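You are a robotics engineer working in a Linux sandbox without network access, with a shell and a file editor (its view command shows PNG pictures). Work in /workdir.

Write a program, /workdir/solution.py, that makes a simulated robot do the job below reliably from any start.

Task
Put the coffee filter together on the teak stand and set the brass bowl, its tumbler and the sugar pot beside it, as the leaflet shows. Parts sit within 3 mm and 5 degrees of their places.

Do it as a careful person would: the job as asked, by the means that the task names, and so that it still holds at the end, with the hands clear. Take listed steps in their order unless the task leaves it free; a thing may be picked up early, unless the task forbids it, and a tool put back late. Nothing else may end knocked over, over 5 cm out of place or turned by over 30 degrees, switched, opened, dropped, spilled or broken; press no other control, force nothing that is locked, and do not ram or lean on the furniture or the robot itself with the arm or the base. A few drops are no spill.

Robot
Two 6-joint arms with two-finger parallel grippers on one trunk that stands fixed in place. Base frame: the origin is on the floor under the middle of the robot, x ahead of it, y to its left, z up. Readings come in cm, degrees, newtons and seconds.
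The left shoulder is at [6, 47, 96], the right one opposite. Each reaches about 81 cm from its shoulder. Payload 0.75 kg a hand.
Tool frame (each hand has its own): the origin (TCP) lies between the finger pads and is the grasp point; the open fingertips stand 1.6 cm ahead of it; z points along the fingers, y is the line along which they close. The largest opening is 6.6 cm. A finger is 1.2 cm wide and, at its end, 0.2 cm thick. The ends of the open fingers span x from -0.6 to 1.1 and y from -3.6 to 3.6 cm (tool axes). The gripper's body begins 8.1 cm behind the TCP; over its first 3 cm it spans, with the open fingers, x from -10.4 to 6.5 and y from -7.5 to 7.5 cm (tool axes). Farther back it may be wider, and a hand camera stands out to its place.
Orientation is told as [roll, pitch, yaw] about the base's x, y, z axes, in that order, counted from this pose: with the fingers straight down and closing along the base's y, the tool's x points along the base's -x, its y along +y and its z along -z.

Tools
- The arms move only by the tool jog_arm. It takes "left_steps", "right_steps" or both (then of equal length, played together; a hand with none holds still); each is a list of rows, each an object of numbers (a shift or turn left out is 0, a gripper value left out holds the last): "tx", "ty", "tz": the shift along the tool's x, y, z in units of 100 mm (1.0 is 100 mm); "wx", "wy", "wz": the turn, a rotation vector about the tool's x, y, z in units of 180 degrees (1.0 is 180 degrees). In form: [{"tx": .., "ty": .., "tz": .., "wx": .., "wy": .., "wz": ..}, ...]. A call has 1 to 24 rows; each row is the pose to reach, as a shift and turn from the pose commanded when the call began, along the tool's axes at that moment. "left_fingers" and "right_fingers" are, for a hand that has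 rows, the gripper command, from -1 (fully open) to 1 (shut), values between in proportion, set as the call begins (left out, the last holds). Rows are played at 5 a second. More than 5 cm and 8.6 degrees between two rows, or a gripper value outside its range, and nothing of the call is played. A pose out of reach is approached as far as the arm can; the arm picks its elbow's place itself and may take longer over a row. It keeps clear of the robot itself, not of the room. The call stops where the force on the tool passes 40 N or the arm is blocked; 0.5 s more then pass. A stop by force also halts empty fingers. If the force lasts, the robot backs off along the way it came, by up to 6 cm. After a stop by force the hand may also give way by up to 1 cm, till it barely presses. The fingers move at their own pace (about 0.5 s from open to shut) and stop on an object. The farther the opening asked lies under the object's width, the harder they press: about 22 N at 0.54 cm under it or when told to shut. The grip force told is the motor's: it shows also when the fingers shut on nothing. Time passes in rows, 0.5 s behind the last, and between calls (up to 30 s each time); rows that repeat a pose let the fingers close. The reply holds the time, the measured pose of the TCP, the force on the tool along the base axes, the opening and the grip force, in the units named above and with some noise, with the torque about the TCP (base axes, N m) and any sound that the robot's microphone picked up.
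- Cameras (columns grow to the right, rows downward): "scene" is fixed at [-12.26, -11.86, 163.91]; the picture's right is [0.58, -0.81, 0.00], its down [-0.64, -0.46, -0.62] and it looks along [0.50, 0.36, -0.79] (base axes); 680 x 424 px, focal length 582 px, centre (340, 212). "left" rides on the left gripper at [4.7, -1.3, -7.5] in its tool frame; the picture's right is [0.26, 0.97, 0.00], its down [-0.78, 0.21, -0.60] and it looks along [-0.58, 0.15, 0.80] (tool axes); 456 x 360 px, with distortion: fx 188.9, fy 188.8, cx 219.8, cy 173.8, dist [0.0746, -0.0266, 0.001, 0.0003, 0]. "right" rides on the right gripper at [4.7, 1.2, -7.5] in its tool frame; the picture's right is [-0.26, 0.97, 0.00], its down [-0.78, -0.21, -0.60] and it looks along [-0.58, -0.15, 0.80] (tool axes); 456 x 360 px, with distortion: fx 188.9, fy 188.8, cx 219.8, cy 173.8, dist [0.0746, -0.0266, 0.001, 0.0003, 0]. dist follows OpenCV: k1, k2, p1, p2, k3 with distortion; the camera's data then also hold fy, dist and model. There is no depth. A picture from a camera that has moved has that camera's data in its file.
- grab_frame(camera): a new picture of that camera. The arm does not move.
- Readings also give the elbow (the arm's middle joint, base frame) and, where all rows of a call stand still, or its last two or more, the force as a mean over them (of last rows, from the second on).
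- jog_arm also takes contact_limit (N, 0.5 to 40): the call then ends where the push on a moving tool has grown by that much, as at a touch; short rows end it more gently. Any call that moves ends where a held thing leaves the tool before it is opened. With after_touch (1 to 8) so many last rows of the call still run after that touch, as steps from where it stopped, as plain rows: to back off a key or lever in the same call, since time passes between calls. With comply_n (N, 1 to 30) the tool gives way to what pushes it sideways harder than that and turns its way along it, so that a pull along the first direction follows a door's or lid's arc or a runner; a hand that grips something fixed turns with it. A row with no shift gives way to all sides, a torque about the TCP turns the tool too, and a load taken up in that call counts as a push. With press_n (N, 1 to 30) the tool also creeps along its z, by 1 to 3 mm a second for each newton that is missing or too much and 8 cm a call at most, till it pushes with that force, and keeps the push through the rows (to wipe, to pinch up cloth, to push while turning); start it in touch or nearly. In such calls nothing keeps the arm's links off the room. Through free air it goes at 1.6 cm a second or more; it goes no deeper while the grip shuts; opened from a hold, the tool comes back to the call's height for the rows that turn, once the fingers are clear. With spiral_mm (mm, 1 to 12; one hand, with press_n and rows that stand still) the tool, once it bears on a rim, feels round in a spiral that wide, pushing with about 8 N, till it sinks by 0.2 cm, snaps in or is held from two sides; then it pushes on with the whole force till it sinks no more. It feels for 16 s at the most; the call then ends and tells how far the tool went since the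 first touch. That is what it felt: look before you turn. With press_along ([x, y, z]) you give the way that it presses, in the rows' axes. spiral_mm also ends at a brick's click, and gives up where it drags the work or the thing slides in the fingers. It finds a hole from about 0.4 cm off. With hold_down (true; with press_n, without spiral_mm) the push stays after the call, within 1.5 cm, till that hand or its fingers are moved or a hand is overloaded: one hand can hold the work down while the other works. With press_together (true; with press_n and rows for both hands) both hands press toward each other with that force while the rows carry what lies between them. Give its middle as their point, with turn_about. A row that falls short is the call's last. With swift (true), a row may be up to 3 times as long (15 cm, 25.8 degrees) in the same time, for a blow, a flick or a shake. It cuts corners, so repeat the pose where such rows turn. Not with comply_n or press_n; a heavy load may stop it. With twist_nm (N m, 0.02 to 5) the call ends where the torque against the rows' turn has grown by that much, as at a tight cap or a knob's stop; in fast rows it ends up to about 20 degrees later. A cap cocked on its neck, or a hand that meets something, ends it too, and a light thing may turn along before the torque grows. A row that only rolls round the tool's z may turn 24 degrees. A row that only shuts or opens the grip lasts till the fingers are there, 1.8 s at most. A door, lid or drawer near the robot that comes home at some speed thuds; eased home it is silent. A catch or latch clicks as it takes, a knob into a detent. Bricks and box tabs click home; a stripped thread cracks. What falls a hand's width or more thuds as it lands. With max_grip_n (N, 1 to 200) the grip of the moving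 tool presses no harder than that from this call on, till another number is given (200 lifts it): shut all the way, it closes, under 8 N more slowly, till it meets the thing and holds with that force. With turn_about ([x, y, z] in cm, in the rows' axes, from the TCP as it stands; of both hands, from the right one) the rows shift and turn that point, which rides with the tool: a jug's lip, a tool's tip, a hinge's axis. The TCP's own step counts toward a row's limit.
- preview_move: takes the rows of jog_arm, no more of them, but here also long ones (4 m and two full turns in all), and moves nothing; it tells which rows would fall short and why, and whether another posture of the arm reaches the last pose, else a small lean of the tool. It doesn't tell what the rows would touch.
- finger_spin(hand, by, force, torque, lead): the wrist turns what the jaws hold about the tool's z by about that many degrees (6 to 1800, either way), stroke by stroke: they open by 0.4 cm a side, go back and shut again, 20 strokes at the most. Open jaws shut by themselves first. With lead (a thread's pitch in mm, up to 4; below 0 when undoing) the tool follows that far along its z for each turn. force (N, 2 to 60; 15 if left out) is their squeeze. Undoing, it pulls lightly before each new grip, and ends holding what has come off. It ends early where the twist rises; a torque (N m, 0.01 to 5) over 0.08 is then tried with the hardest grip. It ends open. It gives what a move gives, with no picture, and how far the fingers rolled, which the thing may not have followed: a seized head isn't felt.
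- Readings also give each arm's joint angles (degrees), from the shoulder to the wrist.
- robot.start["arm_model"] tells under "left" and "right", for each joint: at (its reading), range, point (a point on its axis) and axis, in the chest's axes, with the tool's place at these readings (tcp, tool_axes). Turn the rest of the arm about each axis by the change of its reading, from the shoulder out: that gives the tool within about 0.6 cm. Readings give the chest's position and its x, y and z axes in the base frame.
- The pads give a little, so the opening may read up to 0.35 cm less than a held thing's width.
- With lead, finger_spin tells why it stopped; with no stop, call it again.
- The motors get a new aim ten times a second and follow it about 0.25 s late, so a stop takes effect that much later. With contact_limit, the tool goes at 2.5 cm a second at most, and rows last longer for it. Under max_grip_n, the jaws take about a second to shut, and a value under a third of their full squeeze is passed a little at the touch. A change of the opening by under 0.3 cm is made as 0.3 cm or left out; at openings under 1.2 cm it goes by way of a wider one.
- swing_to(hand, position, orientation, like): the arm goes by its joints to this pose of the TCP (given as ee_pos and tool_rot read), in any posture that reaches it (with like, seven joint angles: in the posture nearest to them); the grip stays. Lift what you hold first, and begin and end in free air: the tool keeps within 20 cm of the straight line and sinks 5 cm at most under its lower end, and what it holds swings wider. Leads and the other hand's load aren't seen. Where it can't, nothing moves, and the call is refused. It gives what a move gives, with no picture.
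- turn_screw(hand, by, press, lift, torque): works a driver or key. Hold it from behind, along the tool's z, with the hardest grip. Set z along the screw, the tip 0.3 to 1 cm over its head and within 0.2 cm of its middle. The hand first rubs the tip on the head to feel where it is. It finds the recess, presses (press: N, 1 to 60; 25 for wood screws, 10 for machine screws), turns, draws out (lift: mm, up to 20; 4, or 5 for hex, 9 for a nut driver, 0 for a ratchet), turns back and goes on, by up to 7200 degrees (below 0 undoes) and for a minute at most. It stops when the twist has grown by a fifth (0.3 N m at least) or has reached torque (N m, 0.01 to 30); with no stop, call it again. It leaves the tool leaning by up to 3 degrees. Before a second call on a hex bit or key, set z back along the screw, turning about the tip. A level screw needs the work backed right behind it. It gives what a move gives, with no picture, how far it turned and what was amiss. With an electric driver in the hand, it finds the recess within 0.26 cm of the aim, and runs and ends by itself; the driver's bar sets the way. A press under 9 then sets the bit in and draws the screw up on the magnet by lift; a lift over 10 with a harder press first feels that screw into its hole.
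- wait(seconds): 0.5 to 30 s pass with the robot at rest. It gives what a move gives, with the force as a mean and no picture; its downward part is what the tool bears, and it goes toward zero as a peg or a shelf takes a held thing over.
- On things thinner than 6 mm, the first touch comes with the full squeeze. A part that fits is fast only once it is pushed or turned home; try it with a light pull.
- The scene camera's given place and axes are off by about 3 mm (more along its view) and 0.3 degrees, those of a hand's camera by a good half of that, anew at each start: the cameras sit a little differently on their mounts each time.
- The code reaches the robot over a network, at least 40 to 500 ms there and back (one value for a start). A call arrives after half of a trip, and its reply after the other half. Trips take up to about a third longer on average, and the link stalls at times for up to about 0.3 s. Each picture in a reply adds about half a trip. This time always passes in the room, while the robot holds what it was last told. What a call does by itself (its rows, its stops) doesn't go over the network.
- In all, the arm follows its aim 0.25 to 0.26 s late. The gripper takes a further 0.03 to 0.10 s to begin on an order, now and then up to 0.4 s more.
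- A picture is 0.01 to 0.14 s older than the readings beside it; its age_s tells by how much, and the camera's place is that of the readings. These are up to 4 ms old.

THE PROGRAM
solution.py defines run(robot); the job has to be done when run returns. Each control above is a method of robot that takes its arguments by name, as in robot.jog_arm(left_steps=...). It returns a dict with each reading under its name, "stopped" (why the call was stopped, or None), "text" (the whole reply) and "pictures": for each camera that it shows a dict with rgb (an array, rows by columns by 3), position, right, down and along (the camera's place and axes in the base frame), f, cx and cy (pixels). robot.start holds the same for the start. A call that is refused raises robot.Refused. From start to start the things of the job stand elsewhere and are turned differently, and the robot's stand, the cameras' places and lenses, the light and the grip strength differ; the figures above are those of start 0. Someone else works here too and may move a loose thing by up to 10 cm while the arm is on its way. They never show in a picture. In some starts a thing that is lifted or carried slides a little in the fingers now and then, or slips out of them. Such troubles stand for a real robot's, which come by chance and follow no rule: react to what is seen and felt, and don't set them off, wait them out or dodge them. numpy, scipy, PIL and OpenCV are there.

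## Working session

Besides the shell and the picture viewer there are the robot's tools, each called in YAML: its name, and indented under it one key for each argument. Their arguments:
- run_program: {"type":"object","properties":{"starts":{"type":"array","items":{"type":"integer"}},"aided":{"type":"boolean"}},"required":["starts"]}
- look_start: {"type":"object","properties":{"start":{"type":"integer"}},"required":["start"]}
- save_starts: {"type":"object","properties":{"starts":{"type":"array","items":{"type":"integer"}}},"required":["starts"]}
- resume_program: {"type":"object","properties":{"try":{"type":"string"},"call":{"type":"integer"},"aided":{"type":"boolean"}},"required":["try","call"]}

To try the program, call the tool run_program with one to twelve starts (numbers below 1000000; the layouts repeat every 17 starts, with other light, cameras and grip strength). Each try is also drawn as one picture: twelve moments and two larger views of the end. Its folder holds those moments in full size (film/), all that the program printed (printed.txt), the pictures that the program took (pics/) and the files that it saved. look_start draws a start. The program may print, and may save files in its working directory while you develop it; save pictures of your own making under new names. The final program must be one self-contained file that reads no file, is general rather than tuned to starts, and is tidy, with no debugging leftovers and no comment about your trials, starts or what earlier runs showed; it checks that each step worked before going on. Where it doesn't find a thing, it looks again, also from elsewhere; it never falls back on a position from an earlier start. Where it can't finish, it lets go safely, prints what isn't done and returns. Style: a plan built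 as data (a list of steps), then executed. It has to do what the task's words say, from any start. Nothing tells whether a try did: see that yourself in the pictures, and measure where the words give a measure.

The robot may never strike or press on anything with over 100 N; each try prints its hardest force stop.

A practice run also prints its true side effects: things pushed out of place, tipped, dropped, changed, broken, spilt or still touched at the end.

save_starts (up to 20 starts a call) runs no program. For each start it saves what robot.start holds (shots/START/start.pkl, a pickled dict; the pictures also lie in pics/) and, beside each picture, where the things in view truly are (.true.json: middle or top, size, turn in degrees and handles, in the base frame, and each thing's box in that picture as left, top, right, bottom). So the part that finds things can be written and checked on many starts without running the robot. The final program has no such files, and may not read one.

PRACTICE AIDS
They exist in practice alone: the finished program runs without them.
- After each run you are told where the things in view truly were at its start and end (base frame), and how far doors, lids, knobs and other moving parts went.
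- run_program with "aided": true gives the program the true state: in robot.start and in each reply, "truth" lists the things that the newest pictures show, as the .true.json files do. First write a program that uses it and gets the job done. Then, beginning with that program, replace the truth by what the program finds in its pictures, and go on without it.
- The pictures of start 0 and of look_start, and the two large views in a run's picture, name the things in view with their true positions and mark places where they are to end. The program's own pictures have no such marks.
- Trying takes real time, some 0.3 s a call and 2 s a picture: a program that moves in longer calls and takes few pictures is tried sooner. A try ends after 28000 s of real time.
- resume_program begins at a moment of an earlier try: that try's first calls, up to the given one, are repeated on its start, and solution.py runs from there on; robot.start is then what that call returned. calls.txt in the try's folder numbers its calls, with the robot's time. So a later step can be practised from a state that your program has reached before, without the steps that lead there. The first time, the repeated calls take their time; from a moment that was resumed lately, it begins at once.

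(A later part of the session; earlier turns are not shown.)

run_program:
  starts: [0,3,4,6,8,14]
  aided: true

```text
start 0: the program ran to its end; ended at 2053 s after 778 calls; force stops 0; side effects: none; picture: runs/022_start0/film.png
truly, at the start (base frame, cm): empty lower pot middle [49.4, 37.9, 79.0], turned -92.0 degrees; upper coffee pot middle [37.2, 35.2, 79.6], turned -159.0 degrees; coffee plunger middle [38.7, 25.5, 78.0], turned -96.0 degrees; filter lid middle [39.0, 18.1, 77.3], turned -90.0 degrees; brass bowl middle [50.3, -3.6, 78.0], turned -90.0 degrees; brass tumbler middle [36.7, 10.1, 79.7], turned -91.0 degrees; sugar pot middle [36.8, -0.6, 78.1], turned 114.0 degrees; leaflet middle [44.4, 63.5, 89.3], turned -90.0 degrees; cucumber round middle [40.8, -14.3, 77.5], turned 52.0 degrees; tomato ketchup bottle flip lid middle [62.5, 20.0, 96.0], turned to -0.0 degrees (shut 0.0, open 150.0); dial middle [61.0, 33.0, 80.8], turned to 0.0 degrees (shut 0.0, open 355.0); kitchen timer middle [61.0, 33.0, 77.7], turned 90.0 degrees; teak coffee stand middle [50.5, 17.3, 76.9], turned -90.0 degrees; cucumber round middle [40.8, -21.8, 77.5], turned 115.0 degrees; tomato ketchup bottle middle [62.5, 20.0, 85.8], turned 82.0 degrees; tomato round middle [48.2, -18.0, 77.6], turned 134.0 degrees
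truly, at the end (base frame, cm): empty lower pot middle [50.4, 26.9, 80.0], turned -152.0 degrees; upper coffee pot middle [50.4, 26.8, 85.6], turned 140.0 degrees; filter lid middle [50.4, 26.8, 89.6], turned -64.0 degrees; brass bowl middle [50.6, 17.2, 79.0], turned -13.0 degrees; brass tumbler middle [31.9, 8.2, 78.3], turned -94.0 degrees; sugar pot middle [36.8, -0.6, 78.1], turned 114.0 degrees; cucumber round middle [40.8, -36.8, 77.5], turned 139.0 degrees; cucumber round middle [40.8, -29.2, 77.5], turned -11.0 degrees; leaflet middle [45.2, 64.8, 89.3], turned -88.0 degrees; tomato round middle [48.2, -33.0, 77.6], turned -83.0 degrees; cucumber round middle [40.8, -21.8, 77.5], turned 115.0 degrees; pale wooden board middle [44.5, -25.5, 76.6], turned -90.0 degrees; tomato round middle [48.2, -25.5, 77.6], turned 6.0 degrees
truly, parts that move: tomato ketchup bottle flip lid turns from 0 (shut) to 150 (open) degrees: -0 at the start, -0 to -0 on the way, -0 at the end; dial turns from 0 (shut) to 355 (open) degrees: 0 at the start, 0 to 0 on the way, 0 at the end; lunch box lid turns from 0 (shut) to 105 (open) degrees: -0 at the start, -0 to -0 on the way, -0 at the end
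DROP 38 lower pot [-1.7 16.4  7.4] -> [ 1.6 20.1  2.9] 90
Setback: the lower pot has slipped out
Setback: the fingers did not close on the lower pot
Setback: the lower pot had to be stood up
DROP 213 upper pot [-12.3  16.   15.1] -> [-5.7 18.9  2.9] 89
Setback: the upper pot has slipped out
Setback: the upper pot had to be stood up
DROP 344 plunger [-12.7   8.3  10.2] -> [-11.9   8.8   2. ] 0
Setback: the plunger has slipped out
DROP 416 lid [-12.3   0.8  17.6] -> [-12.2   0.8   1.3] 0
Setback: the lid has slipped out
DROP 495 brass bowl [ -1.2 -19.7   4.5] -> [ -1.4 -19.6   2. ] 0
Setback: the brass bowl has slipped out
DROP 569 brass tumbler [-6.4 -3.  11.8] -> [-19.4  -9.2   2.3] 86
Setback: the brass tumbler has slipped out
Setback: the fingers did not close on the brass tumbler
Setback: the brass tumbler is not where it was
Setback: the fingers did not close on the brass tumbler
Setback: the fingers did not close on the brass tumbler
Setback: the fingers did not close on the brass tumbler
Not done: brass tumbler, sugar pot

start 3: the program ran to its end; ended at 668 s after 388 calls; force stops 0; side effects: none; picture: runs/022_start3/film.png
truly, at the start (base frame, cm): empty lower pot middle [50.2, 36.7, 79.0], turned -81.0 degrees; upper coffee pot middle [39.0, 35.8, 79.6], turned -90.0 degrees; coffee plunger middle [36.8, 25.9, 78.0], turned -170.0 degrees; filter lid middle [39.0, 18.1, 77.3], turned -90.0 degrees; brass bowl middle [50.0, -2.7, 78.0], turned -90.0 degrees; brass tumbler middle [37.0, 9.7, 79.7], turned -80.0 degrees; sugar pot middle [39.4, 0.4, 78.1], turned 96.0 degrees; cucumber round middle [40.8, -14.3, 77.5], turned 52.0 degrees; cucumber round middle [40.8, -21.8, 77.5], turned 115.0 degrees; tomato round middle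 [48.2, -18.0, 77.6], turned 134.0 degrees; pale wooden board middle [44.5, -25.5, 76.6], turned -90.0 degrees; tomato round middle [48.2, -25.5, 77.6], turned 6.0 degrees; cucumber round middle [40.8, -29.2, 77.5], turned -11.0 degrees; tomato ketchup bottle flip lid middle [62.5, 20.0, 96.0], turned to -0.0 degrees (shut 0.0, open 150.0); small steel dip bowl middle [61.2, 0.0, 77.8], turned 90.0 degrees; teak coffee stand middle [50.5, 17.3, 76.9], turned -90.0 degrees
truly, at the end (base frame, cm): empty lower pot middle [50.4, 26.8, 80.0], turned -120.0 degrees; upper coffee pot middle [50.4, 26.8, 85.6], turned -123.0 degrees; filter lid middle [50.4, 26.8, 89.6], turned -74.0 degrees; brass bowl middle [50.5, 17.2, 79.0], turned -42.0 degrees; brass tumbler middle [50.5, 17.2, 81.1], turned -115.0 degrees; sugar pot middle [50.6, 7.7, 79.1], turned 104.0 degrees; cucumber round middle [40.8, -36.8, 77.5], turned 139.0 degrees; leaflet middle [44.4, 63.5, 89.3], turned -90.0 degrees; tomato round middle [48.2, -33.0, 77.6], turned -83.0 degrees; cucumber round middle [40.8, -21.8, 77.5], turned 115.0 degrees; pale wooden board middle [44.5, -25.5, 76.6], turned -90.0 degrees; tomato round middle [48.2, -25.5, 77.6], turned 6.0 degrees
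truly, parts that move: tomato ketchup bottle flip lid turns from 0 (shut) to 150 (open) degrees: -0 at the start, -0 to -0 on the way, -0 at the end; dial turns from 0 (shut) to 355 (open) degrees: 0 at the start, 0 to 0 on the way, 0 at the end; lunch box lid turns from 0 (shut) to 105 (open) degrees: -0 at the start, -0 to -0 on the way, -0 at the end
DROP 35 lower pot [ 0.7 13.3  5.9] -> [ 0.9 13.3  5. ] 2
Setback: the left arm was stopped: stopped in row 8 (left hand): the held thing left the tool; the commanded pose is now the measured one
DROP 176 lid [-9.1  2.4 17.6] -> [-9.1  2.4  1.3] 0
Setback: the lid has slipped out
DROP 248 brass bowl [ 1.2 -8.7  4.5] -> [ 1.2 -8.7  3.8] 0
Setback: the brass bowl has slipped out
All parts are in their places.

start 4: the program ran to its end; ended at 1505 s after 684 calls; force stops 0; side effects: none; picture: runs/022_start4/film.png
truly, at the start (base frame, cm): empty lower pot middle [45.0, 21.9, 79.0], turned -83.0 degrees; upper coffee pot middle [30.2, 22.6, 79.6], turned -13.0 degrees; coffee plunger middle [29.7, 12.5, 78.0], turned 10.0 degrees; filter lid middle [33.2, 1.2, 77.3], turned -85.0 degrees; brass bowl middle [45.0, -17.7, 78.0], turned -90.0 degrees; brass tumbler middle [33.6, -8.1, 79.7], turned -96.0 degrees; sugar pot middle [32.6, -18.4, 78.1], turned -46.0 degrees; tomato ketchup bottle flip lid middle [57.5, 5.0, 96.0], turned to -0.0 degrees (shut 0.0, open 150.0); teak coffee stand middle [45.5, 2.3, 76.9], turned -90.0 degrees; tomato ketchup bottle middle [57.5, 5.0, 85.8], turned 82.0 degrees; cucumber round middle [35.8, -29.3, 77.5], turned 52.0 degrees; dial middle [56.0, 18.0, 80.8], turned to 0.0 degrees (shut 0.0, open 355.0); kitchen timer middle [56.0, 18.0, 77.7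], turned 90.0 degrees; cucumber round middle [35.8, -36.8, 77.5], turned 115.0 degrees; tomato round middle [43.2, -33.0, 77.6], turned 134.0 degrees; leaflet middle [39.6, 48.7, 89.3], turned -89.0 degrees
truly, at the end (base frame, cm): empty lower pot middle [45.4, 12.0, 80.0], turned -121.0 degrees; upper coffee pot middle [45.4, 12.1, 85.6], turned -32.0 degrees; filter lid middle [45.3, 12.0, 89.6], turned -76.0 degrees; brass bowl middle [45.5, 2.5, 79.0], turned -88.0 degrees; brass tumbler middle [45.5, 2.3, 81.1], turned 146.0 degrees; sugar pot middle [45.5, -7.1, 79.1], turned -31.0 degrees; leaflet middle [39.6, 48.7, 89.3], turned -89.0 degrees; cucumber round middle [35.8, -44.2, 77.5], turned -11.0 degrees; cucumber round middle [35.8, -36.8, 77.5], turned 115.0 degrees; cucumber round middle [35.8, -51.8, 77.5], turned 139.0 degrees; pale wooden board middle [39.5, -40.5, 76.6], turned -90.0 degrees; cucumber round middle [35.8, -29.3, 77.5], turned 52.0 degrees; tomato round middle [43.2, -40.5, 77.6], turned 6.0 degrees; tomato round middle [43.2, -48.0, 77.6], turned -83.0 degrees; tomato round middle [43.2, -33.0, 77.6], turned 134.0 degrees
truly, parts that move: tomato ketchup bottle flip lid turns from 0 (shut) to 150 (open) degrees: -0 at the start, -0 to -0 on the way, -0 at the end; dial turns from 0 (shut) to 355 (open) degrees: 0 at the start, 0 to 0 on the way, 0 at the end; lunch box lid turns from 0 (shut) to 105 (open) degrees: -0 at the start, -0 to -0 on the way, -0 at the end
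DROP 33 lower pot [-0.3 10.7  6. ] -> [-0.1  9.9  4. ] 0
Setback: the lower pot has slipped out
DROP 61 upper pot [-10.1  16.1  15. ] -> [-5.6 18.   2.9] 90
Setback: the upper pot has slipped out
Setback: the upper pot had to be stood up
Setback: the upper pot is not where it was
DROP 288 brass bowl [-0.4 -4.   4. ] -> [-0.4 -4.1  3.8] 0
Setback: the brass bowl has slipped out
DROP 358 brass tumbler [-5.3 -4.2 11.8] -> [-11.7  -4.2   2.6] 81
Setback: the brass tumbler has slipped out
Setback: the fingers did not close on the brass tumbler
Setback: the fingers did not close on the brass tumbler
Setback: the brass tumbler had to be stood up
Setback: the brass tumbler does not sit right
All parts are in their places.

start 6: the program ran to its end; ended at 715 s after 428 calls; force stops 0; side effects: none; picture: runs/022_start6/film.png
truly, at the start (base frame, cm): empty lower pot middle [44.5, 20.8, 79.0], turned -90.0 degrees; upper coffee pot middle [34.1, 20.3, 79.6], turned -86.0 degrees; coffee plunger middle [32.4, 11.0, 78.0], turned -99.0 degrees; filter lid middle [31.8, 1.2, 77.3], turned -98.0 degrees; brass bowl middle [45.2, -18.3, 78.0], turned -90.0 degrees; brass tumbler middle [31.7, -8.8, 79.7], turned -87.0 degrees; sugar pot middle [31.2, -20.6, 78.1], turned -76.0 degrees; tomato ketchup bottle flip lid middle [57.5, 5.0, 96.0], turned to -0.0 degrees (shut 0.0, open 150.0); cucumber round middle [35.8, -29.2, 77.5], turned 52.0 degrees; teak coffee stand middle [45.5, 2.3, 76.9], turned -90.0 degrees; tomato round middle [43.2, -33.0, 77.6], turned 134.0 degrees; tomato ketchup bottle middle [57.5, 5.0, 85.8], turned 82.0 degrees; cucumber round middle [35.8, -36.7, 77.5], turned 115.0 degrees; dial middle [56.0, 18.0, 80.8],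 turned to 0.0 degrees (shut 0.0, open 355.0); small steel dip bowl middle [56.2, -15.0, 77.8], turned 90.0 degrees; tomato round middle [43.2, -40.5, 77.6], turned 6.0 degrees
truly, at the end (base frame, cm): empty lower pot middle [45.4, 11.8, 80.0], turned -130.0 degrees; upper coffee pot middle [45.4, 11.8, 85.6], turned -126.0 degrees; filter lid middle [45.4, 11.7, 89.6], turned -116.0 degrees; brass bowl middle [45.6, 2.2, 79.0], turned -91.0 degrees; brass tumbler middle [45.6, 2.3, 81.1], turned -116.0 degrees; sugar pot middle [45.4, -7.3, 79.1], turned -43.0 degrees; leaflet middle [39.4, 48.5, 89.3], turned -90.0 degrees; cucumber round middle [35.8, -44.2, 77.5], turned -11.0 degrees; cucumber round middle [35.8, -36.7, 77.5], turned 115.0 degrees; cucumber round middle [35.8, -51.8, 77.5], turned 139.0 degrees; pale wooden board middle [39.5, -40.5, 76.6], turned -90.0 degrees; cucumber round middle [35.8, -29.2, 77.5], turned 52.0 degrees; tomato round middle [43.2, -40.5, 77.6], turned 6.0 degrees; tomato round middle [43.2, -48.0, 77.6], turned -83.0 degrees; tomato round middle [43.2, -33.0, 77.6], turned 134.0 degrees
truly, parts that move: tomato ketchup bottle flip lid turns from 0 (shut) to 150 (open) degrees: -0 at the start, -0 to -0 on the way, -0 at the end; dial turns from 0 (shut) to 355 (open) degrees: 0 at the start, 0 to 0 on the way, 0 at the end; lunch box lid turns from 0 (shut) to 105 (open) degrees: -0 at the start, -0 to -0 on the way, -0 at the end
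Setback: the left arm was stopped: stopped in row 11 (left hand): the held thing left the tool; the commanded pose is now the measured one
DROP 168 lid [-13.7  -2.3  17.4] -> [-13.7  -2.3   1.3] 0
Setback: the lid has slipped out
Setback: the brass tumbler does not sit right
Setback: the brass tumbler does not sit right
All parts are in their places.

start 8: the program ran to its end; ended at 849 s after 312 calls; force stops 0; side effects: none; picture: runs/022_start8/film.png
truly, at the start (base frame, cm): empty lower pot middle [47.1, 31.8, 79.0], turned -94.0 degrees; upper coffee pot middle [34.0, 30.8, 79.6], turned -90.0 degrees; coffee plunger middle [30.5, 22.8, 78.0], turned -33.0 degrees; filter lid middle [33.4, 11.4, 77.3], turned -71.0 degrees; brass bowl middle [45.0, -7.7, 78.0], turned -90.0 degrees; brass tumbler middle [33.8, 0.8, 79.7], turned -84.0 degrees; sugar pot middle [34.7, -7.8, 78.1], turned -156.0 degrees; cucumber round middle [35.8, -19.3, 77.5], turned 52.0 degrees; tomato ketchup bottle flip lid middle [57.5, 15.0, 96.0], turned to -0.0 degrees (shut 0.0, open 150.0); tomato round middle [43.2, -23.0, 77.6], turned 134.0 degrees; cucumber round middle [35.8, -26.8, 77.5], turned 115.0 degrees; small steel dip bowl middle [56.2, -5.0, 77.8], turned 90.0 degrees; teak coffee stand middle [45.5, 12.3, 76.9], turned -90.0 degrees; pale wooden board middle [39.5, -30.5, 76.6], turned -90.0 degrees; tomato round middle [43.2, -30.5, 77.6], turned 6.0 degrees; tomato ketchup bottle middle [57.5, 15.0, 85.8], turned 82.0 degrees
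truly, at the end (base frame, cm): 
truly, parts that move: tomato ketchup bottle flip lid turns from 0 (shut) to 150 (open) degrees: -0 at the start, -0 to -0 on the way, -0 at the end; dial turns from 0 (shut) to 355 (open) degrees: 0 at the start, 0 to 0 on the way, 0 at the end; lunch box lid turns from 0 (shut) to 105 (open) degrees: -0 at the start, -0 to -0 on the way, -0 at the end
DROP 41 lower pot [-0.3  9.2  7.5] -> [2.4 8.3 4.3] 80
Setback: the lower pot has slipped out
Setback: the lower pot had to be stood up
Setback: the lower pot is not seen in the hand
Setback: the lower pot is not seen in the hand
Setback: the lower pot is not seen in the hand
Setback: the lower pot is not seen in the hand
Not done: lower pot, upper pot, plunger, lid, brass bowl, brass tumbler, sugar pot

start 14: the program ran to its end; ended at 773 s after 243 calls; force stops 0; side effects: none; picture: runs/022_start14/film.png
truly, at the start (base frame, cm): empty lower pot middle [44.8, 21.1, 79.0], turned -97.0 degrees; upper coffee pot middle [34.5, 21.0, 79.6], turned -93.0 degrees; coffee plunger middle [32.5, 13.8, 78.0], turned -93.0 degrees; filter lid middle [34.3, 4.4, 77.3], turned 103.0 degrees; brass bowl middle [44.7, -18.2, 78.0], turned 89.0 degrees; brass tumbler middle [31.2, -5.5, 79.7], turned -25.0 degrees; sugar pot middle [32.3, -15.5, 78.1], turned 165.0 degrees; tomato ketchup bottle flip lid middle [57.5, 5.0, 96.0], turned to -0.0 degrees (shut 0.0, open 150.0); dial middle [56.0, 18.0, 80.8], turned to 0.0 degrees (shut 0.0, open 355.0); tomato ketchup bottle middle [57.5, 5.0, 85.8], turned 82.0 degrees; teak coffee stand middle [45.5, 2.3, 76.9], turned -90.0 degrees; kitchen timer middle [56.0, 18.0, 77.7], turned 90.0 degrees; cucumber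 round middle [35.8, -29.3, 77.5], turned 52.0 degrees; tomato round middle [43.2, -33.0, 77.6], turned 134.0 degrees; cucumber round middle [35.8, -36.8, 77.5], turned 115.0 degrees; tiny steel salt bowl middle [59.8, -4.5, 77.4], turned 90.0 degrees
truly, at the end (base frame, cm): 
truly, parts that move: tomato ketchup bottle flip lid turns from 0 (shut) to 150 (open) degrees: -0 at the start, -0 to -0 on the way, -0 at the end; dial turns from 0 (shut) to 355 (open) degrees: 0 at the start, 0 to 0 on the way, 0 at the end; lunch box lid turns from 0 (shut) to 105 (open) degrees: -0 at the start, -0 to -0 on the way, -0 at the end; sandwich press switch turns from -7 (shut) to 7 (open) degrees: -7 at the start, -7 to -7 on the way, -7 at the end
DROP 35 lower pot [-0.5 11.5  7.3] -> [1.3 8.3 4.4] 78
Setback: the lower pot has slipped out
Setback: the lower pot had to be stood up
Setback: the lower pot is not where it was
Setback: the lower pot is not seen in the hand
Setback: no grasp serves for the lower pot
Setback: no grasp serves for the lower pot
Not done: lower pot, upper pot, plunger, lid, brass bowl, brass tumbler, sugar pot
```

```bash
cd /workdir/runs; grep -v 'slide?' 022_start8/notes.txt | cut -c1-150 | head -60; echo; grep -v 'slide?' 022_start14/notes.txt | cut -c1-150 | sed -n 5,50p
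```

```text
22 survey 4 []
22 grasp lower pot 3.0 left 4.6 [ 44.82  33.19  80.74   0.   -30.    50.  ]
25 sight lower pot teak  0.00/0 lower 0.76/151 [44.9  32.95 76.  ] 0.0 0.24
27 sight lower pot teak  0.00/0 lower 0.76/159 [44.87 32.96 76.  ] 0.0 0.03
32 at grasp 0.06
35 load lower 0.70/176 teak  0.00/0 [44.76 33.07 77.7 ] 0.56 [2.43 0.03 3.92] 5.68
42 SETBACK the lower pot has slipped out
46 inspect lower pot True 0.33416072
78 survey 10 ['lower pot']
78   fallen? [43.37 22.97 77.  ] 0.61 t99 h-173 | 0.60 t81 h7 | 0.46 t95 h-171 | 0.45 t85 h9
80 ends teak  0.81/108 lower 0.61/112 [ 0.02  0.01 -0.04  0.    0.02  0.    0.    0.    0.    0.    0.02]
80 grasp lower pot 4.14 left 3.0 [ 44.85  22.86  80.29   1.94 -48.89   5.03]
82 sight lower pot teak  0.00/0 lower 0.68/70 [47.39 23.17 80.54] 97.95 0.21
84 sight lower pot teak  0.60/20 lower 0.69/79 [47.62 23.24 80.63] 98.61 0.25
88 at grasp 0.11
91 load lower 0.61/98 teak  0.45/82 [47.62 23.1  82.64] 99.6 [-2.25  0.03  1.92] 5.6
102 SLID [-2.02  0.08  2.45] 5.6
106 aside [ 41.34  34.25  79.89   0.44  30.95 -90.49] 14.76
109 SETBACK the lower pot had to be stood up
112 inspect lower pot True -0.030609855
144 survey 10 ['lower pot']
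144   fallen? [43.37 22.99 77.  ] 0.48 t89 h-86 | 0.46 t91 h94 | 0.45 t91 h94 | 0.44 t89 h-86
144   fallen? [43.67 32.67 76.  ] 0.50 t1 h154 | 0.50 t1 h151 | 0.50 t1 h148 | 0.50 t1 h150
144   fallen? [21.   12.33 76.  ] 0.33 t90 h-21 | 0.33 t89 h-87 | 0.32 t90 h94 | 0.31 t91 h156
144   fallen? [22.67  2.33 76.  ] 0.36 t91 h95 | 0.35 t89 h-85 | 0.35 t92 h-175 | 0.32 t89 h-83
144   fallen? [21.33  8.67 76.  ] 0.39 t90 h-122 | 0.38 t90 h58 | 0.38 t90 h2 | 0.37 t92 h-176
144   fallen? [28.67 40.   76.  ] 0.40 t90 h-176 | 0.39 t90 h-176 | 0.38 t93 h-178 | 0.37 t87 h3
144   fallen? [21.67 16.33 76.  ] 0.34 t89 h132 | 0.30 t89 h94 | 0.30 t89 h-8 | 0.29 t90 h54
144   fallen? [42.67 41.33 76.  ] 0.39 t89 h-176 | 0.38 t90 h4 | 0.37 t91 h-86 | 0.36 t91 h-86
144   fallen? [21.33 32.   76.  ] 0.39 t92 h-176 | 0.36 t88 h4 | 0.36 t92 h-176 | 0.33 t92 h3
144   fallen? [21.   35.67 76.  ] 0.42 t92 h-177 | 0.39 t92 h3 | 0.38 t88 h-177 | 0.37 t92 h3
144   fallen? [21.33 28.33 76.  ] 0.36 t92 h-177 | 0.35 t88 h4 | 0.35 t91 h4 | 0.34 t92 h4
144   fallen? [ 24.33 -15.67  76.  ] 0.40 t91 h-176 | 0.40 t91 h-176 | 0.39 t89 h4 | 0.39 t89 h4
144   fallen? [22.67 -1.33 76.  ] 0.32 t90 h170 | 0.31 t90 h95 | 0.31 t89 h4 | 0.31 t91 h94
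144   fallen? [36.67 39.33 76.  ] 0.34 t90 h5 | 0.34 t89 h-175 | 0.34 t90 h-175 | 0.33 t91 h5
144   fallen? [ 23.67 -12.    76.  ] 0.33 t90 h110 | 0.33 t93 h1 | 0.32 t92 h-163 | 0.32 t87 h-179
144   fallen? [20.67 39.33 76.  ] 0.43 t92 h-175 | 0.40 t89 h4 | 0.39 t89 h-176 | 0.39 t91 h4
144   fallen? [20.33 24.67 76.  ] 0.34 t88 h-176 | 0.33 t92 h4 | 0.33 t88 h-176 | 0.29 t91 h5
144   fallen? [54.   -2.67 76.  ] 0.42 t89 h-78 | 0.41 t91 h101 | 0.41 t88 h-75 | 0.40 t90 h146
144 grasp lower pot 1.55 left 3.4 [ 41.91  32.    79.58  -0.75 -25.16  50.47]
146 sight lower pot teak  0.65/13 lower 0.55/162 [41.78 31.87 75.93] 0.2 0.15
148 sight lower pot teak  0.68/16 lower 0.50/175 [41.79 31.91 75.88] 0.42 0.06
151 at grasp 0.11
154 load lower 0.31/176 teak  0.60/28 [41.93 31.87 77.83] 0.42 [1.79 0.   3.19] 5.68
154 SETBACK the lower pot is not seen in the hand
159 aside [ 44.94  31.64  79.65  -0.07 -25.21  48.13] 0.0
164 inspect lower pot True -0.040288948
178 survey 4 []
178   fallen? [44.33 32.   76.  ] 0.57 t1 h164 | 0.56 t1 h164 | 0.56 t1 h168 | 0.56 t1 h164
178 grasp lower pot 1.12 left 3.4 [ 44.91  31.64  79.6   -0.81 -25.49  40.16]
181 sight lower pot teak  0.63/12 lower 0.65/166 [44.8  31.55 75.89] 0.46 0.22
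184 sight lower pot teak  0.65/13 lower 0.64/175 [44.79 31.55 75.91] 0.53 0.03
188 at grasp 0.07
191 load lower 0.41/176 teak  0.72/21 [44.7  31.54 77.81] 2.44 [ 1.75 -0.03  2.98] 5.68
200 load lower 0.37/176 teak  0.55/88 [43.23 23.06 78.96] 0.36 [ 1.73 -0.04  2.98] 5.68
200 SETBACK the lower pot is not seen in the hand
209 aside [ 44.87  31.57  79.44   0.56 -27.58  48.13] 2.58
214 inspect lower pot True -0.051749688
228 survey 4 []
228   fallen? [44.33 31.67 76.  ] 0.56 t1 h163 | 0.56 t1 h166 | 0.56 t1 h158 | 0.56 t1 h157

26 at grasp 0.08
29 load lower 0.65/175 teak  0.68/19 [44.51 21.17 77.64] 1.28 [1.66 0.04 3.14] 5.7
36 SETBACK the lower pot has slipped out
40 inspect lower pot True 0.3075691
72 survey 10 ['lower pot']
72   fallen? [45.37 11.91 77.  ] 0.52 t99 h168 | 0.52 t99 h169 | 0.51 t81 h-11 | 0.51 t81 h-11
72   fallen? [47.   11.67 77.8 ] 0.52 t81 h-12 | 0.51 t99 h168 | 0.38 t97 h170 | 0.37 t84 h-10
72   fallen? [23.33  1.67 76.  ] 0.50 t89 h1 | 0.45 t90 h0 | 0.45 t89 h179 | 0.44 t89 h179
72   fallen? [45.67 28.33 76.  ] 0.35 t90 h180 | 0.35 t89 h-180 | 0.34 t90 h0 | 0.34 t90 h-0
72   fallen? [22.67  5.33 76.  ] 0.49 t91 h-179 | 0.49 t89 h1 | 0.40 t90 h-89 | 0.40 t90 h-89
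72   fallen? [31.67 30.   76.  ] 0.33 t88 h89 | 0.33 t90 h1 | 0.33 t90 h-179 | 0.33 t90 h1
72   fallen? [24. 20. 76.] 0.40 t90 h-1 | 0.39 t90 h179 | 0.35 t91 h-179 | 0.34 t91 h-179
72   fallen? [24.    8.67 76.  ] 0.40 t90 h180 | 0.40 t90 h0 | 0.38 t90 h-0 | 0.37 t90 h180
72   fallen? [24.   12.33 76.  ] 0.40 t90 h-179 | 0.40 t90 h1 | 0.33 t90 h1 | 0.33 t90 h-179
72   fallen? [ 54.33 -14.67  76.  ] 0.36 t89 h-119 | 0.35 t89 h70 | 0.35 t88 h-166 | 0.35 t91 h14
72   fallen? [24. -2. 76.] 0.48 t90 h-1 | 0.47 t90 h179 | 0.44 t90 h-2 | 0.42 t90 h-2
72   fallen? [42.   28.33 76.  ] 0.35 t90 h180 | 0.35 t89 h-180 | 0.34 t90 h0 | 0.34 t90 h-0
72   fallen? [ 24.33 -25.67  76.  ] 0.45 t91 h-180 | 0.44 t90 h90 | 0.42 t91 h-90 | 0.41 t90 h-179
72   fallen? [24.33 23.67 76.  ] 0.36 t91 h-180 | 0.36 t91 h-180 | 0.34 t89 h1 | 0.32 t89 h1
72   fallen? [38.33 28.33 76.  ] 0.32 t89 h-180 | 0.32 t89 h-180 | 0.32 t89 h180 | 0.30 t88 h-1
72   fallen? [ 24.33 -22.    76.  ] 0.43 t90 h-0 | 0.42 t90 h-0 | 0.42 t90 h-0 | 0.42 t90 h179
72   fallen? [50.33 10.33 77.8 ] 0.31 t88 h-7 | 0.31 t92 h174 | 0.29 t94 h170 | 0.27 t89 h-125
72   fallen? [ 24.   -15.67  76.  ] 0.41 t89 h0 | 0.41 t90 h-179 | 0.34 t90 h-91 | 0.30 t91 h91
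74 ends teak  0.71/101 lower 0.53/112 [-0.03  0.    0.    0.   -0.04  0.    0.    0.    0.    0.   -0.04]
74 grasp lower pot 4.71 left 3.0 [ 46.91  10.62  80.44  -0.12 -48.97 -11.46]
76 sight lower pot teak  0.65/33 lower 0.57/60 [49.68 10.16 80.71] 98.2 0.1
78 sight lower pot teak  0.61/46 lower 0.54/68 [49.65 10.18 80.71] 98.06 0.04
82 at grasp 0.12
85 load lower 0.51/99 teak  0.45/86 [49.85 10.09 82.63] 100.49 [-2.38 -0.    1.93] 5.6
98 SLID [-2.05  0.16  2.8 ] 5.6
100 aside [  44.73   23.21   80.2     0.29   29.5  -101.98] 15.03
103 SETBACK the lower pot had to be stood up
106 inspect lower pot True -0.094109304
120 survey 4 []
120   fallen? [44.33 19.67 76.  ] 0.38 t5 h-166 | 0.38 t89 h1 | 0.38 t91 h-179 | 0.37 t6 h-168
120   fallen? [45.33 21.   76.  ] 0.35 t7 h-166 | 0.34 t90 h89 | 0.34 t90 h-91 | 0.34 t91 h1
120   fallen? [32.33 28.67 76.  ] 0.30 t93 h179 | 0.29 t87 h-1 | 0.27 t87 h-1 | 0.26 t91 h178
120   fallen? [ 54.33 -15.    76.  ] 0.40 t90 h12 | 0.39 t91 h127 | 0.38 t90 h-52 | 0.37 t90 h-94
120   fallen? [39.67 28.33 76.  ] 0.29 t91 h-2 | 0.28 t89 h177 | 0.27 t90 h179 | 0.27 t89 h-2
120   fallen? [46.   28.33 76.  ] 0.33 t90 h91 | 0.32 t90 h91 | 0.31 t90 h-89 | 0.31 t90 h-89
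120   fallen? [ 25.33 -25.67  76.  ] 0.41 t28 h57 | 0.34 t24 h-102 | 0.31 t90 h-90 | 0.31 t17 h-20
120   fallen? [36. 29. 76.] 0.28 t90 h-179 | 0.28 t89 h-2 | 0.27 t91 h179 | 0.27 t89 h-2
120   fallen? [54.33 18.33 76.  ] 0.43 t90 h118 | 0.42 t90 h-62 | 0.40 t34 h-168 | 0.39 t90 h90
120   fallen? [ 25.67 -22.    76.  ] 0.32 t30 h59 | 0.29 t27 h-55 | 0.29 t18 h-25 | 0.27 t26 h174
120   fallen? [24.67 30.   76.  ] 0.30 t26 h-83 | 0.30 t28 h53 | 0.30 t26 h50 | 0.29 t90 h0
120   fallen? [ 34.   -18.67  76.  ] 0.37 t90 h91 | 0.37 t90 h91 | 0.36 t90 h-89 | 0.34 t90 h-180
```

```bash
cd /workdir; ls; wc -l src/*; cat src/1_geometry* src/2_things*
```

```text
dev
pics
runs
shots
solution.py
src
start0
  120 src/1_geometry.py
  267 src/2_things.py
  188 src/3_vision.py
  118 src/4_search.py
  222 src/5_arm.py
  170 src/6_planning.py
  273 src/7_workplace.py
  145 src/8_handling.py
  189 src/9_job.py
 1692 total
"""Put the coffee filter together on its stand and set bowl, tumbler and sugar pot beside it.

The stand is the reference for everything: each picture of it tells where the camera, and so
the soft arm, truly is.  Parts are found by colour and outline, measured by fitting their edges,
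measured again in the hand, and lowered into their seats in small corrected moves.
Lengths are in cm, angles in degrees, places in the base frame.
"""
import copy
import itertools
import operator
from collections import Counter, namedtuple
from contextlib import suppress
from functools import partial

import cv2
import numpy as np
from scipy.linalg import block_diag
from scipy.ndimage import gaussian_filter1d
from scipy.spatial.transform import Rotation

TABLE = 76.0
WIDE_OPEN = 6.6
HOVER = 5.5
HEADROOM = 1.2
FINGERTIP = 1.6
UP = np.array([0.0, 0.0, 1.0])
FINGERS_DOWN = np.diag([-1.0, 1.0, -1.0])


class Trouble(Exception):
    """Something did not work out; the step may be tried again."""


# ---------------------------------------------------------------------------------- geometry

def turn(degrees):
    """Rotation matrices of rotation vectors."""
    flat = Rotation.from_rotvec(np.radians(degrees).reshape(-1, 3))
    return flat.as_matrix().reshape(np.shape(degrees) + (3,))


def angles(rotation):
    """Rotation vectors of rotation matrices."""
    flat = Rotation.from_matrix(rotation.reshape(-1, 3, 3))
    return np.degrees(flat.as_rotvec()).reshape(rotation.shape[:-1])


def frame(place, rotation=np.eye(3)):
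    matrix = np.zeros(np.broadcast_shapes(np.shape(place)[:-1], rotation.shape[:-2]) + (4, 4))
    matrix[..., :3, :3], matrix[..., :3, 3], matrix[..., 3, 3] = rotation, place, 1
    return matrix


def nudge(step):
    """The frame of a shift and a rotation vector."""
    return frame(step[..., :3], turn(step[..., 3:6]))


def step_of(matrix):
    return np.concatenate([matrix[..., :3, 3], angles(matrix[..., :3, :3])], -1)


def inverse(matrix):
    return np.linalg.inv(matrix)


def carry(matrix, points):
    """Points of a frame, told in the frame around it."""
    return points @ np.swapaxes(matrix[..., :3, :3], -1, -2) + matrix[..., None, :3, 3]


def tool_frame(pose):
    """The frame of [x, y, z, roll, pitch, yaw], as the robot counts these."""
    pose = np.asarray(pose, float)
    flat = Rotation.from_euler('xyz', pose[..., 3:].reshape(-1, 3), degrees=True)
    return frame(pose[..., :3], flat.as_matrix().reshape(pose.shape[:-1] + (3, 3)) @ FINGERS_DOWN)


def tool_pose(matrix):
    flat = Rotation.from_matrix(matrix[..., :3, :3].reshape(-1, 3, 3) @ FINGERS_DOWN)
    places = matrix[..., :3, 3]
    return np.concatenate([places, flat.as_euler('xyz', degrees=True).reshape(places.shape)], -1)


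def wound(poses, yaw):
    """The same poses with their yaws counted to within half a turn of this one."""
    return poses + np.multiply.outer(np.round((yaw - poses[..., 5]) / 360), [0, 0, 0, 0, 0, 360])


def length(vectors):
    return np.linalg.norm(vectors, axis=-1)


def unit(vectors):
    return vectors / (length(vectors)[..., None] + 1e-12)


def tilt_of(matrix):
    return np.degrees(np.arccos(np.clip(matrix[..., 2, 2], -1, 1)))


def raised(poses, height):
    return poses + np.multiply.outer(height, [0, 0, 1, 0, 0, 0])


def bearing(vectors):
    return np.degrees(np.arctan2(vectors[..., 1], vectors[..., 0]))


def flat_on_table(matrix):
    return frame(np.r_[matrix[:2, 3], TABLE], turn(UP * bearing(matrix[:3, 0])))


def ring(radius, z, count=72, centre=(0, 0)):
    """A closed anticlockwise polygon."""
    angle = np.linspace(0, 2 * np.pi, count + 1)
    return np.c_[centre[0] + radius * np.cos(angle), centre[1] + radius * np.sin(angle),
                 np.full(count + 1, z)]


# ------------------------------------------------------------------------------------ things

class Shape:
    """Something that can be fitted to a picture; eyes and points are told in its own frame."""

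    def edges(self, eye, held):
        """Pairs of a polyline and a sign: 1 if it is brighter to its left, -1 if darker, or 0."""
        raise NotImplementedError

    def hides(self, points, eye, margin):
        return np.zeros(len(points), bool)


class Stand(Shape):
    name = 'teak stand'
    corner = half_depth, half_width, height = 5.0, 14.0, 1.8
    recesses = {'left': (9.6, 3.1), 'middle': (0.0, 3.58), 'right': (-9.6, 2.78)}

    def edges(self, eye, held):
        corners = np.array([[-1, -1, 1], [1, -1, 1], [1, 1, 1], [-1, 1, 1]]) * self.corner
        sides = [(np.linspace(start, end, int(2.2 * length(end - start))), 1)
                 for start, end in zip(corners, np.roll(corners, -1, 0))]
        return sides + [(ring(radius, self.height - 0.05, 60, (0, y)), -1)
                        for y, radius in self.recesses.values()]


class Grip:
    """How a part is held: by its outside, knob or wall, which is `width` wide, at a height on
    the part and `depth` behind the fingertips, the hand leaning by no more than `lean`.

    Fingers that are rolled by `roll` touch a wall under its lip too.
    """
    PLAY = {'outside': [0.25, 0.04, 0.25, 0.4, 2, 0.4], 'knob': [0.2, 0.05, 0.2, 1.2, 2, 1.2],
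            'wall': [0.25, 0.15, 0.25, 3, 3, 2]}

    def __init__(self, kind, width, height, depth=FINGERTIP, roll=0, lean=40):
        self.kind, self.width, self.height = kind, width, height
        self.depth, self.roll, self.lean = depth, roll, lean
        self.contact, self.play = np.array([0.28, 0, FINGERTIP - depth]), self.PLAY[kind]
        lip, self.sides = (depth / 4, (-1, 1)) if kind == 'wall' else (0, (0,))
        self.gape, self.slack = np.minimum(width + lip + np.array([2.0, 1.1]), WIDE_OPEN)

    def fits(self, opening):
        return -min(0.4, self.width / 2) < opening - self.width < 0.4

    def slides(self, hold, down):
        """The frames that a part may pass through on its way out of the fingers.

        A pinched wall swings round as its lip nears the fingertips, until it hangs by the lip.
        """
        down = unit(down * [1, 0, 1])
        if self.kind != 'wall':
            return frame(np.outer(np.arange(0.7, 3.6, 0.7), down)) @ hold
        left = np.r_[np.arange(self.depth - 0.7, 1, -0.7), 0.8, 0.45, 0.25, 0.12, 0.02]
        swing = np.degrees(np.arctan(0.45 / left) - np.arctan(0.45 / self.depth))
        swing = turn(np.outer(swing, np.cross([0, np.sign(hold[1, 3]), 0], down)))
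        lips = self.contact + np.outer(self.depth - left, down)
        return frame(lips, swing) @ frame(-self.contact) @ hold

    def before_fingers(self, points, side):
        """For points of a part held on this side of the TCP: which finger can't hide them."""
        if self.kind == 'wall':
            return np.tile([side > 0, side < 0], (len(points), 1))
        return np.tile((points[:, 2:] > self.height) | (self.kind == 'outside'), 2)


class Turned(Shape):
    """A round shape whose `profile` lists (radius, height), with its grips, the best first."""

    def __init__(self, name, colour, grips, profile):
        self.name, self.colour, self.grips = name, colour, grips
        self.profile = np.array(profile, float)
        self.radius, self.height = self.profile.max(0)
        self.hull = np.vstack([ring(radius, z, 8) for radius, z in profile])
        self.middle = self.height / 2 * UP

    def distance(self, points):
        """How far points are from the cylinder around it."""
        x, y, z = np.moveaxis(points - self.middle, -1, 0)
        return np.hypot(np.maximum(0, np.hypot(x, y) - self.radius),
                        np.maximum(0, np.abs(z) - self.height / 2))

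    def tipped(self, tilt, axis):
        """Its frame when it is tilted about a level axis and just touches the level 0."""
        cos, sin = np.cos(np.radians(tilt)), np.sin(np.radians(tilt))
        return frame(UP * (self.profile @ [sin, -cos]).max(), turn(tilt * np.asarray(axis)))

    def resting(self, place, tilt, heading, spread):
        """It as a body that rests with its middle over a place, tilted towards a heading."""
        pose = self.tipped(tilt, turn(heading * UP)[:, 1])
        middle = carry(pose, self.middle[None])[0]
        return Body(self, frame(place - middle * [1, 1, 0]) @ pose, spread, place + middle * UP)


class Part(Turned):
    """An upright part, which is recognised where its likeness is at least `sure`.

    `rings` lists (radius, height, bead, sign), where a bead is the radius of a rolled edge,
    negative for its inner outline; `held_rings` show instead where it mirrors the fingers.  One
    sees in down to `floor`.  `lying` tells the tilt at which it comes to rest if it falls over,
    and how it is gripped then.
    """

    def __init__(self, name, colour, sure, grips, profile, rings, held_rings=None, floor=np.inf,
                 lying=None):
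        super().__init__(name, colour, grips, profile)
        self.sure, self.floor = sure, floor
        self.rings, self.held_rings = rings, held_rings or rings
        self.toppled = lying and Toppled(self, *lying)
        self.discs = np.vstack([np.linspace(low, high, 2 + int(high[1] - low[1]))
                                for low, high in zip(profile, profile[1:])])

    def leans(self, grip):
        """The angles between its axis and the fingers that may serve for a grip."""
        return range(10, -grip.lean - 1, -5)

    def clearance(self, grip):
        """How far the hand must rise from a grip to be clear of the part."""
        return self.height - grip.height + grip.depth + 0.8

    def edges(self, eye, held):
        lines = []
        for radius, z, bead, sign in self.held_rings if held else self.rings:
            line = ring(radius, z, int(12 + 22 * radius))
            outward = np.cross(np.cross(UP, line), eye - line)
            lines.append((line + bead * unit(outward), sign))
        return lines

    def hides(self, points, eye, margin):
        radius, z = self.discs.T
        rise = eye[2] - points[:, 2:]
        share = (z - points[:, 2:]) / np.where(np.abs(rise) < 1e-6, 1e-6, rise)
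        crossing = points[:, None, :2] + share[..., None] * (eye - points)[:, None, :2]
        beyond = length(crossing) - radius
        between = (z > points[:, 2:] + 0.3) & (share > 0) & (share < 1)
        looks_in = (points[:, 2] > self.floor) & ~(between & (beyond > -0.3)).any(1)
        return (between & (beyond < margin)).any(1) & ~looks_in


class Toppled(Turned):
    """A part that has fallen over, and shows its outline and the near halves of its rims."""

    def __init__(self, part, tilt, grip):
        super().__init__(part.name, 'brass' if part.colour == 'brass' else 'steel', [grip],
                         part.profile)
        self.tilt = tilt

    def leans(self, grip):
        return np.outer([-1, 1], self.tilt + np.arange(-60, 11, 10)).ravel()

    def clearance(self, grip):
        return grip.width / 2 + grip.depth + 0.8

    def edges(self, eye, held):
        lines = [ring(radius, z, int(6 + 15 * radius)) for radius, z in self.profile]
        for low, high in zip(self.profile, self.profile[1:]):
            (radius, z), (flare, rise) = low, high - low
            if rise > 0.5:
                wall = np.linspace(low, high, int(3 * rise) + 3)[1:]
                cos = np.clip((radius + flare / rise * (eye[2] - z)) / length(eye[:2]), -1, 1)
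                for angle in np.arctan2(eye[1], eye[0]) + np.arccos(cos) * np.array([-1, 1]):
                    lines.append(wall[:, [0, 0, 1]] * [np.cos(angle), np.sin(angle), 1])
        return [(line, 0) for line in lines]

    def hides(self, points, eye, margin):
        rays = points + np.multiply.outer(np.geomspace(0.1, 10, 40), unit(eye - points))
        radius = np.interp(rays[..., 2], *self.profile.T[::-1], left=-1, right=-1)
        return (length(rays[..., :2]) < radius + margin).any(0)


class Fingers(Shape):
    """The two fingers at an opening, in the tool's frame."""
    outline = np.array([[[1.9, 2.225, -3.4], [0.845, 0.263, 1.6]],
                        [[0.8, 0.024, 1.6], [-0.2, 0.024, 1.6]],
                        [[-0.103, 0.012, 1.6], [-2.555, 0.664, -5.4]],
                        [[0.027, 0.254, -0.8], [-1.445, 0.645, -5.0]]])
    blade = np.array([[0.82, 0, 1.6], [0.85, 0.26, 1.6], [-0.15, 0, 1.6], [-0.15, 0.26, 1.6],
                      [2.2, 0.6, -5], [2.25, 2.85, -5], [-2.7, 0.7, -5.8], [-2.7, 2.9, -5.8]])
    root = np.array([[x, y, z] for y in (0, 2.9) for x, z in (
        (2.3, -4.4), (2.9, -5.2), (2.9, -6.2), (-1.3, -5.8), (-1.3, -8.5), (2, -8))])

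    def __init__(self, opening):
        self.opening = opening

    def on_side(self, points, side):
        return (points + [0, self.opening / 2, 0]) * [1, side, 1]

    def edges(self, eye, held):
        return [(np.linspace(*self.on_side(edge, side), count)[2:-1], -side) for side in (-1, 1)
                for edge, count in zip(self.outline, (30, 16, 30, 20))]

    def hulls(self, side):
        return [self.on_side(hull, side) for hull in (self.blade, self.root)]


class Body:
    """A shape at a pose that is known to within a spread of shifts, and of turns about a pivot."""

    def __init__(self, shape, pose, spread, pivot=None):
        self.shape, self.pose, self.spread, self.pivot = shape, pose, spread, pivot

    @property
    def place(self):
        return self.pose[:3, 3]

    def distance(self, points):
        return self.shape.distance(carry(inverse(self.pose), points))

    def moved(self, step):
        pivot = self.place if self.pivot is None else self.pivot
        return frame(pivot) @ nudge(step) @ frame(-pivot) @ self.pose


class Load(Body):
    """A part in the hand, in the tool's frame; `match` tells how well it showed there at first."""

    def __init__(self, shape, grip, hold):
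        super().__init__(shape, hold, grip.play, grip.contact)
        self.grip, self.grasped, self.match = grip, hold, 1.0
        self.clearance = shape.clearance(grip)


STAND = Stand()
LOWER_POT = Part('lower pot', 'steel', 0.6,
                 [Grip('outside', 5.8, 3.4, lean=25), Grip('outside', 5.8, 4.6)],
                 profile=[(2.9, 0), (2.9, 6.0)],
                 rings=[(2.82, 5.92, 0.06, 1), (2.67, 5.92, -0.06, -1), (2.88, 0.08, 0, 1)],
                 lying=(90, Grip('outside', 5.8, 3.0)))
UPPER_POT = Part('upper pot', 'dark', 0.6,
                 [Grip('outside', 5.8, 4.6, lean=25), Grip('outside', 5.8, 5.8)],
                 profile=[(2.5, 0), (2.5, 1.0), (2.9, 1.01), (2.9, 7.2)],
                 rings=[(2.82, 7.15, 0.06, 1), (2.66, 7.15, -0.06, -1)], floor=2.5,
                 lying=(90, Grip('outside', 5.8, 4.0)))
PLUNGER = Part('plunger', 'steel', 0.8, [Grip('knob', 1.2, 3.4, depth=1.1)],
               profile=[(2.45, 0), (2.45, 0.25), (0.2, 0.26), (0.2, 2.8), (0.6, 2.81), (0.6, 3.95)],
               rings=[(2.41, 0.25, 0.05, 1), (0.5, 3.75, 0.17, 0)],
               held_rings=[(2.41, 0.25, 0.05, 1), (0.56, 3.95, 0, 1)],
               lying=(117, Grip('knob', 1.2, 3.4, depth=0.35)))
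LID = Part('lid', 'steel', 0.7, [Grip('knob', 1.7, 2.2, depth=0.5)],
           profile=[(3.17, 0), (3.1, 1.15), (0.85, 1.5), (0.85, 2.7)],
           rings=[(3.03, 1.12, 0.05, 1), (3.1, 0.22, 0.08, 1)],
           lying=(145, Grip('outside', 6.3, 0.5, depth=0.6)))
BOWL = Part('brass bowl', 'brass', 0.6, [Grip('wall', 0.55, 3.9, depth=2.55, roll=14, lean=30)],
            profile=[(3.35, 0), (3.95, 3.8), (4.4, 3.81), (4.4, 4.0)],
            rings=[(4.4, 4.0, 0, 1), (3.86, 3.97, 0, 0), (3.4, 0.1, 0, 0)])
TUMBLER = Part('brass tumbler', 'brass', 0.6, [Grip('wall', 0.5, 7.3, depth=3.1, roll=6, lean=15),
                                               Grip('wall', 0.55, 7.3, depth=2.1, roll=12)],
               profile=[(2.05, 0), (2.8, 7.2), (3.2, 7.21), (3.2, 7.4)],
               rings=[(3.2, 7.4, 0, 1), (2.73, 7.38, 0, 0), (2.05, 0.04, 0, 0)],
               lying=(81, Grip('outside', 5.0, 4.3)))
SUGAR_POT = Part('sugar pot', 'white', 0.8, [Grip('outside', 5.2, 2.8)],
                 profile=[(2.6, 0), (2.6, 4.2)],
                 rings=[(2.5, 4.12, 0.1, 1), (2.59, 0.08, 0, 1)],
                 lying=(90, Grip('outside', 5.2, 2.3)))

# Each step sets a part into a recess of the stand, or onto the `seat` that stands in that recess.
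# Its foot ends `level` above the table and is guided for the last `depth` of the way down.
Step = namedtuple('Step', 'part recess seat level depth')
PLAN = [Step(LOWER_POT, 'left', None, level=1.0, depth=0.8),
        Step(UPPER_POT, 'left', LOWER_POT, level=6.0, depth=1.0),
        Step(PLUNGER, 'left', UPPER_POT, level=9.0, depth=4.2),
        Step(LID, 'left', UPPER_POT, level=12.25, depth=0.95),
        Step(BOWL, 'middle', None, level=1.0, depth=0.8),
        Step(TUMBLER, 'middle', BOWL, level=1.4, depth=0.0),
        Step(SUGAR_POT, 'right', None, level=1.0, depth=0.8)]
```

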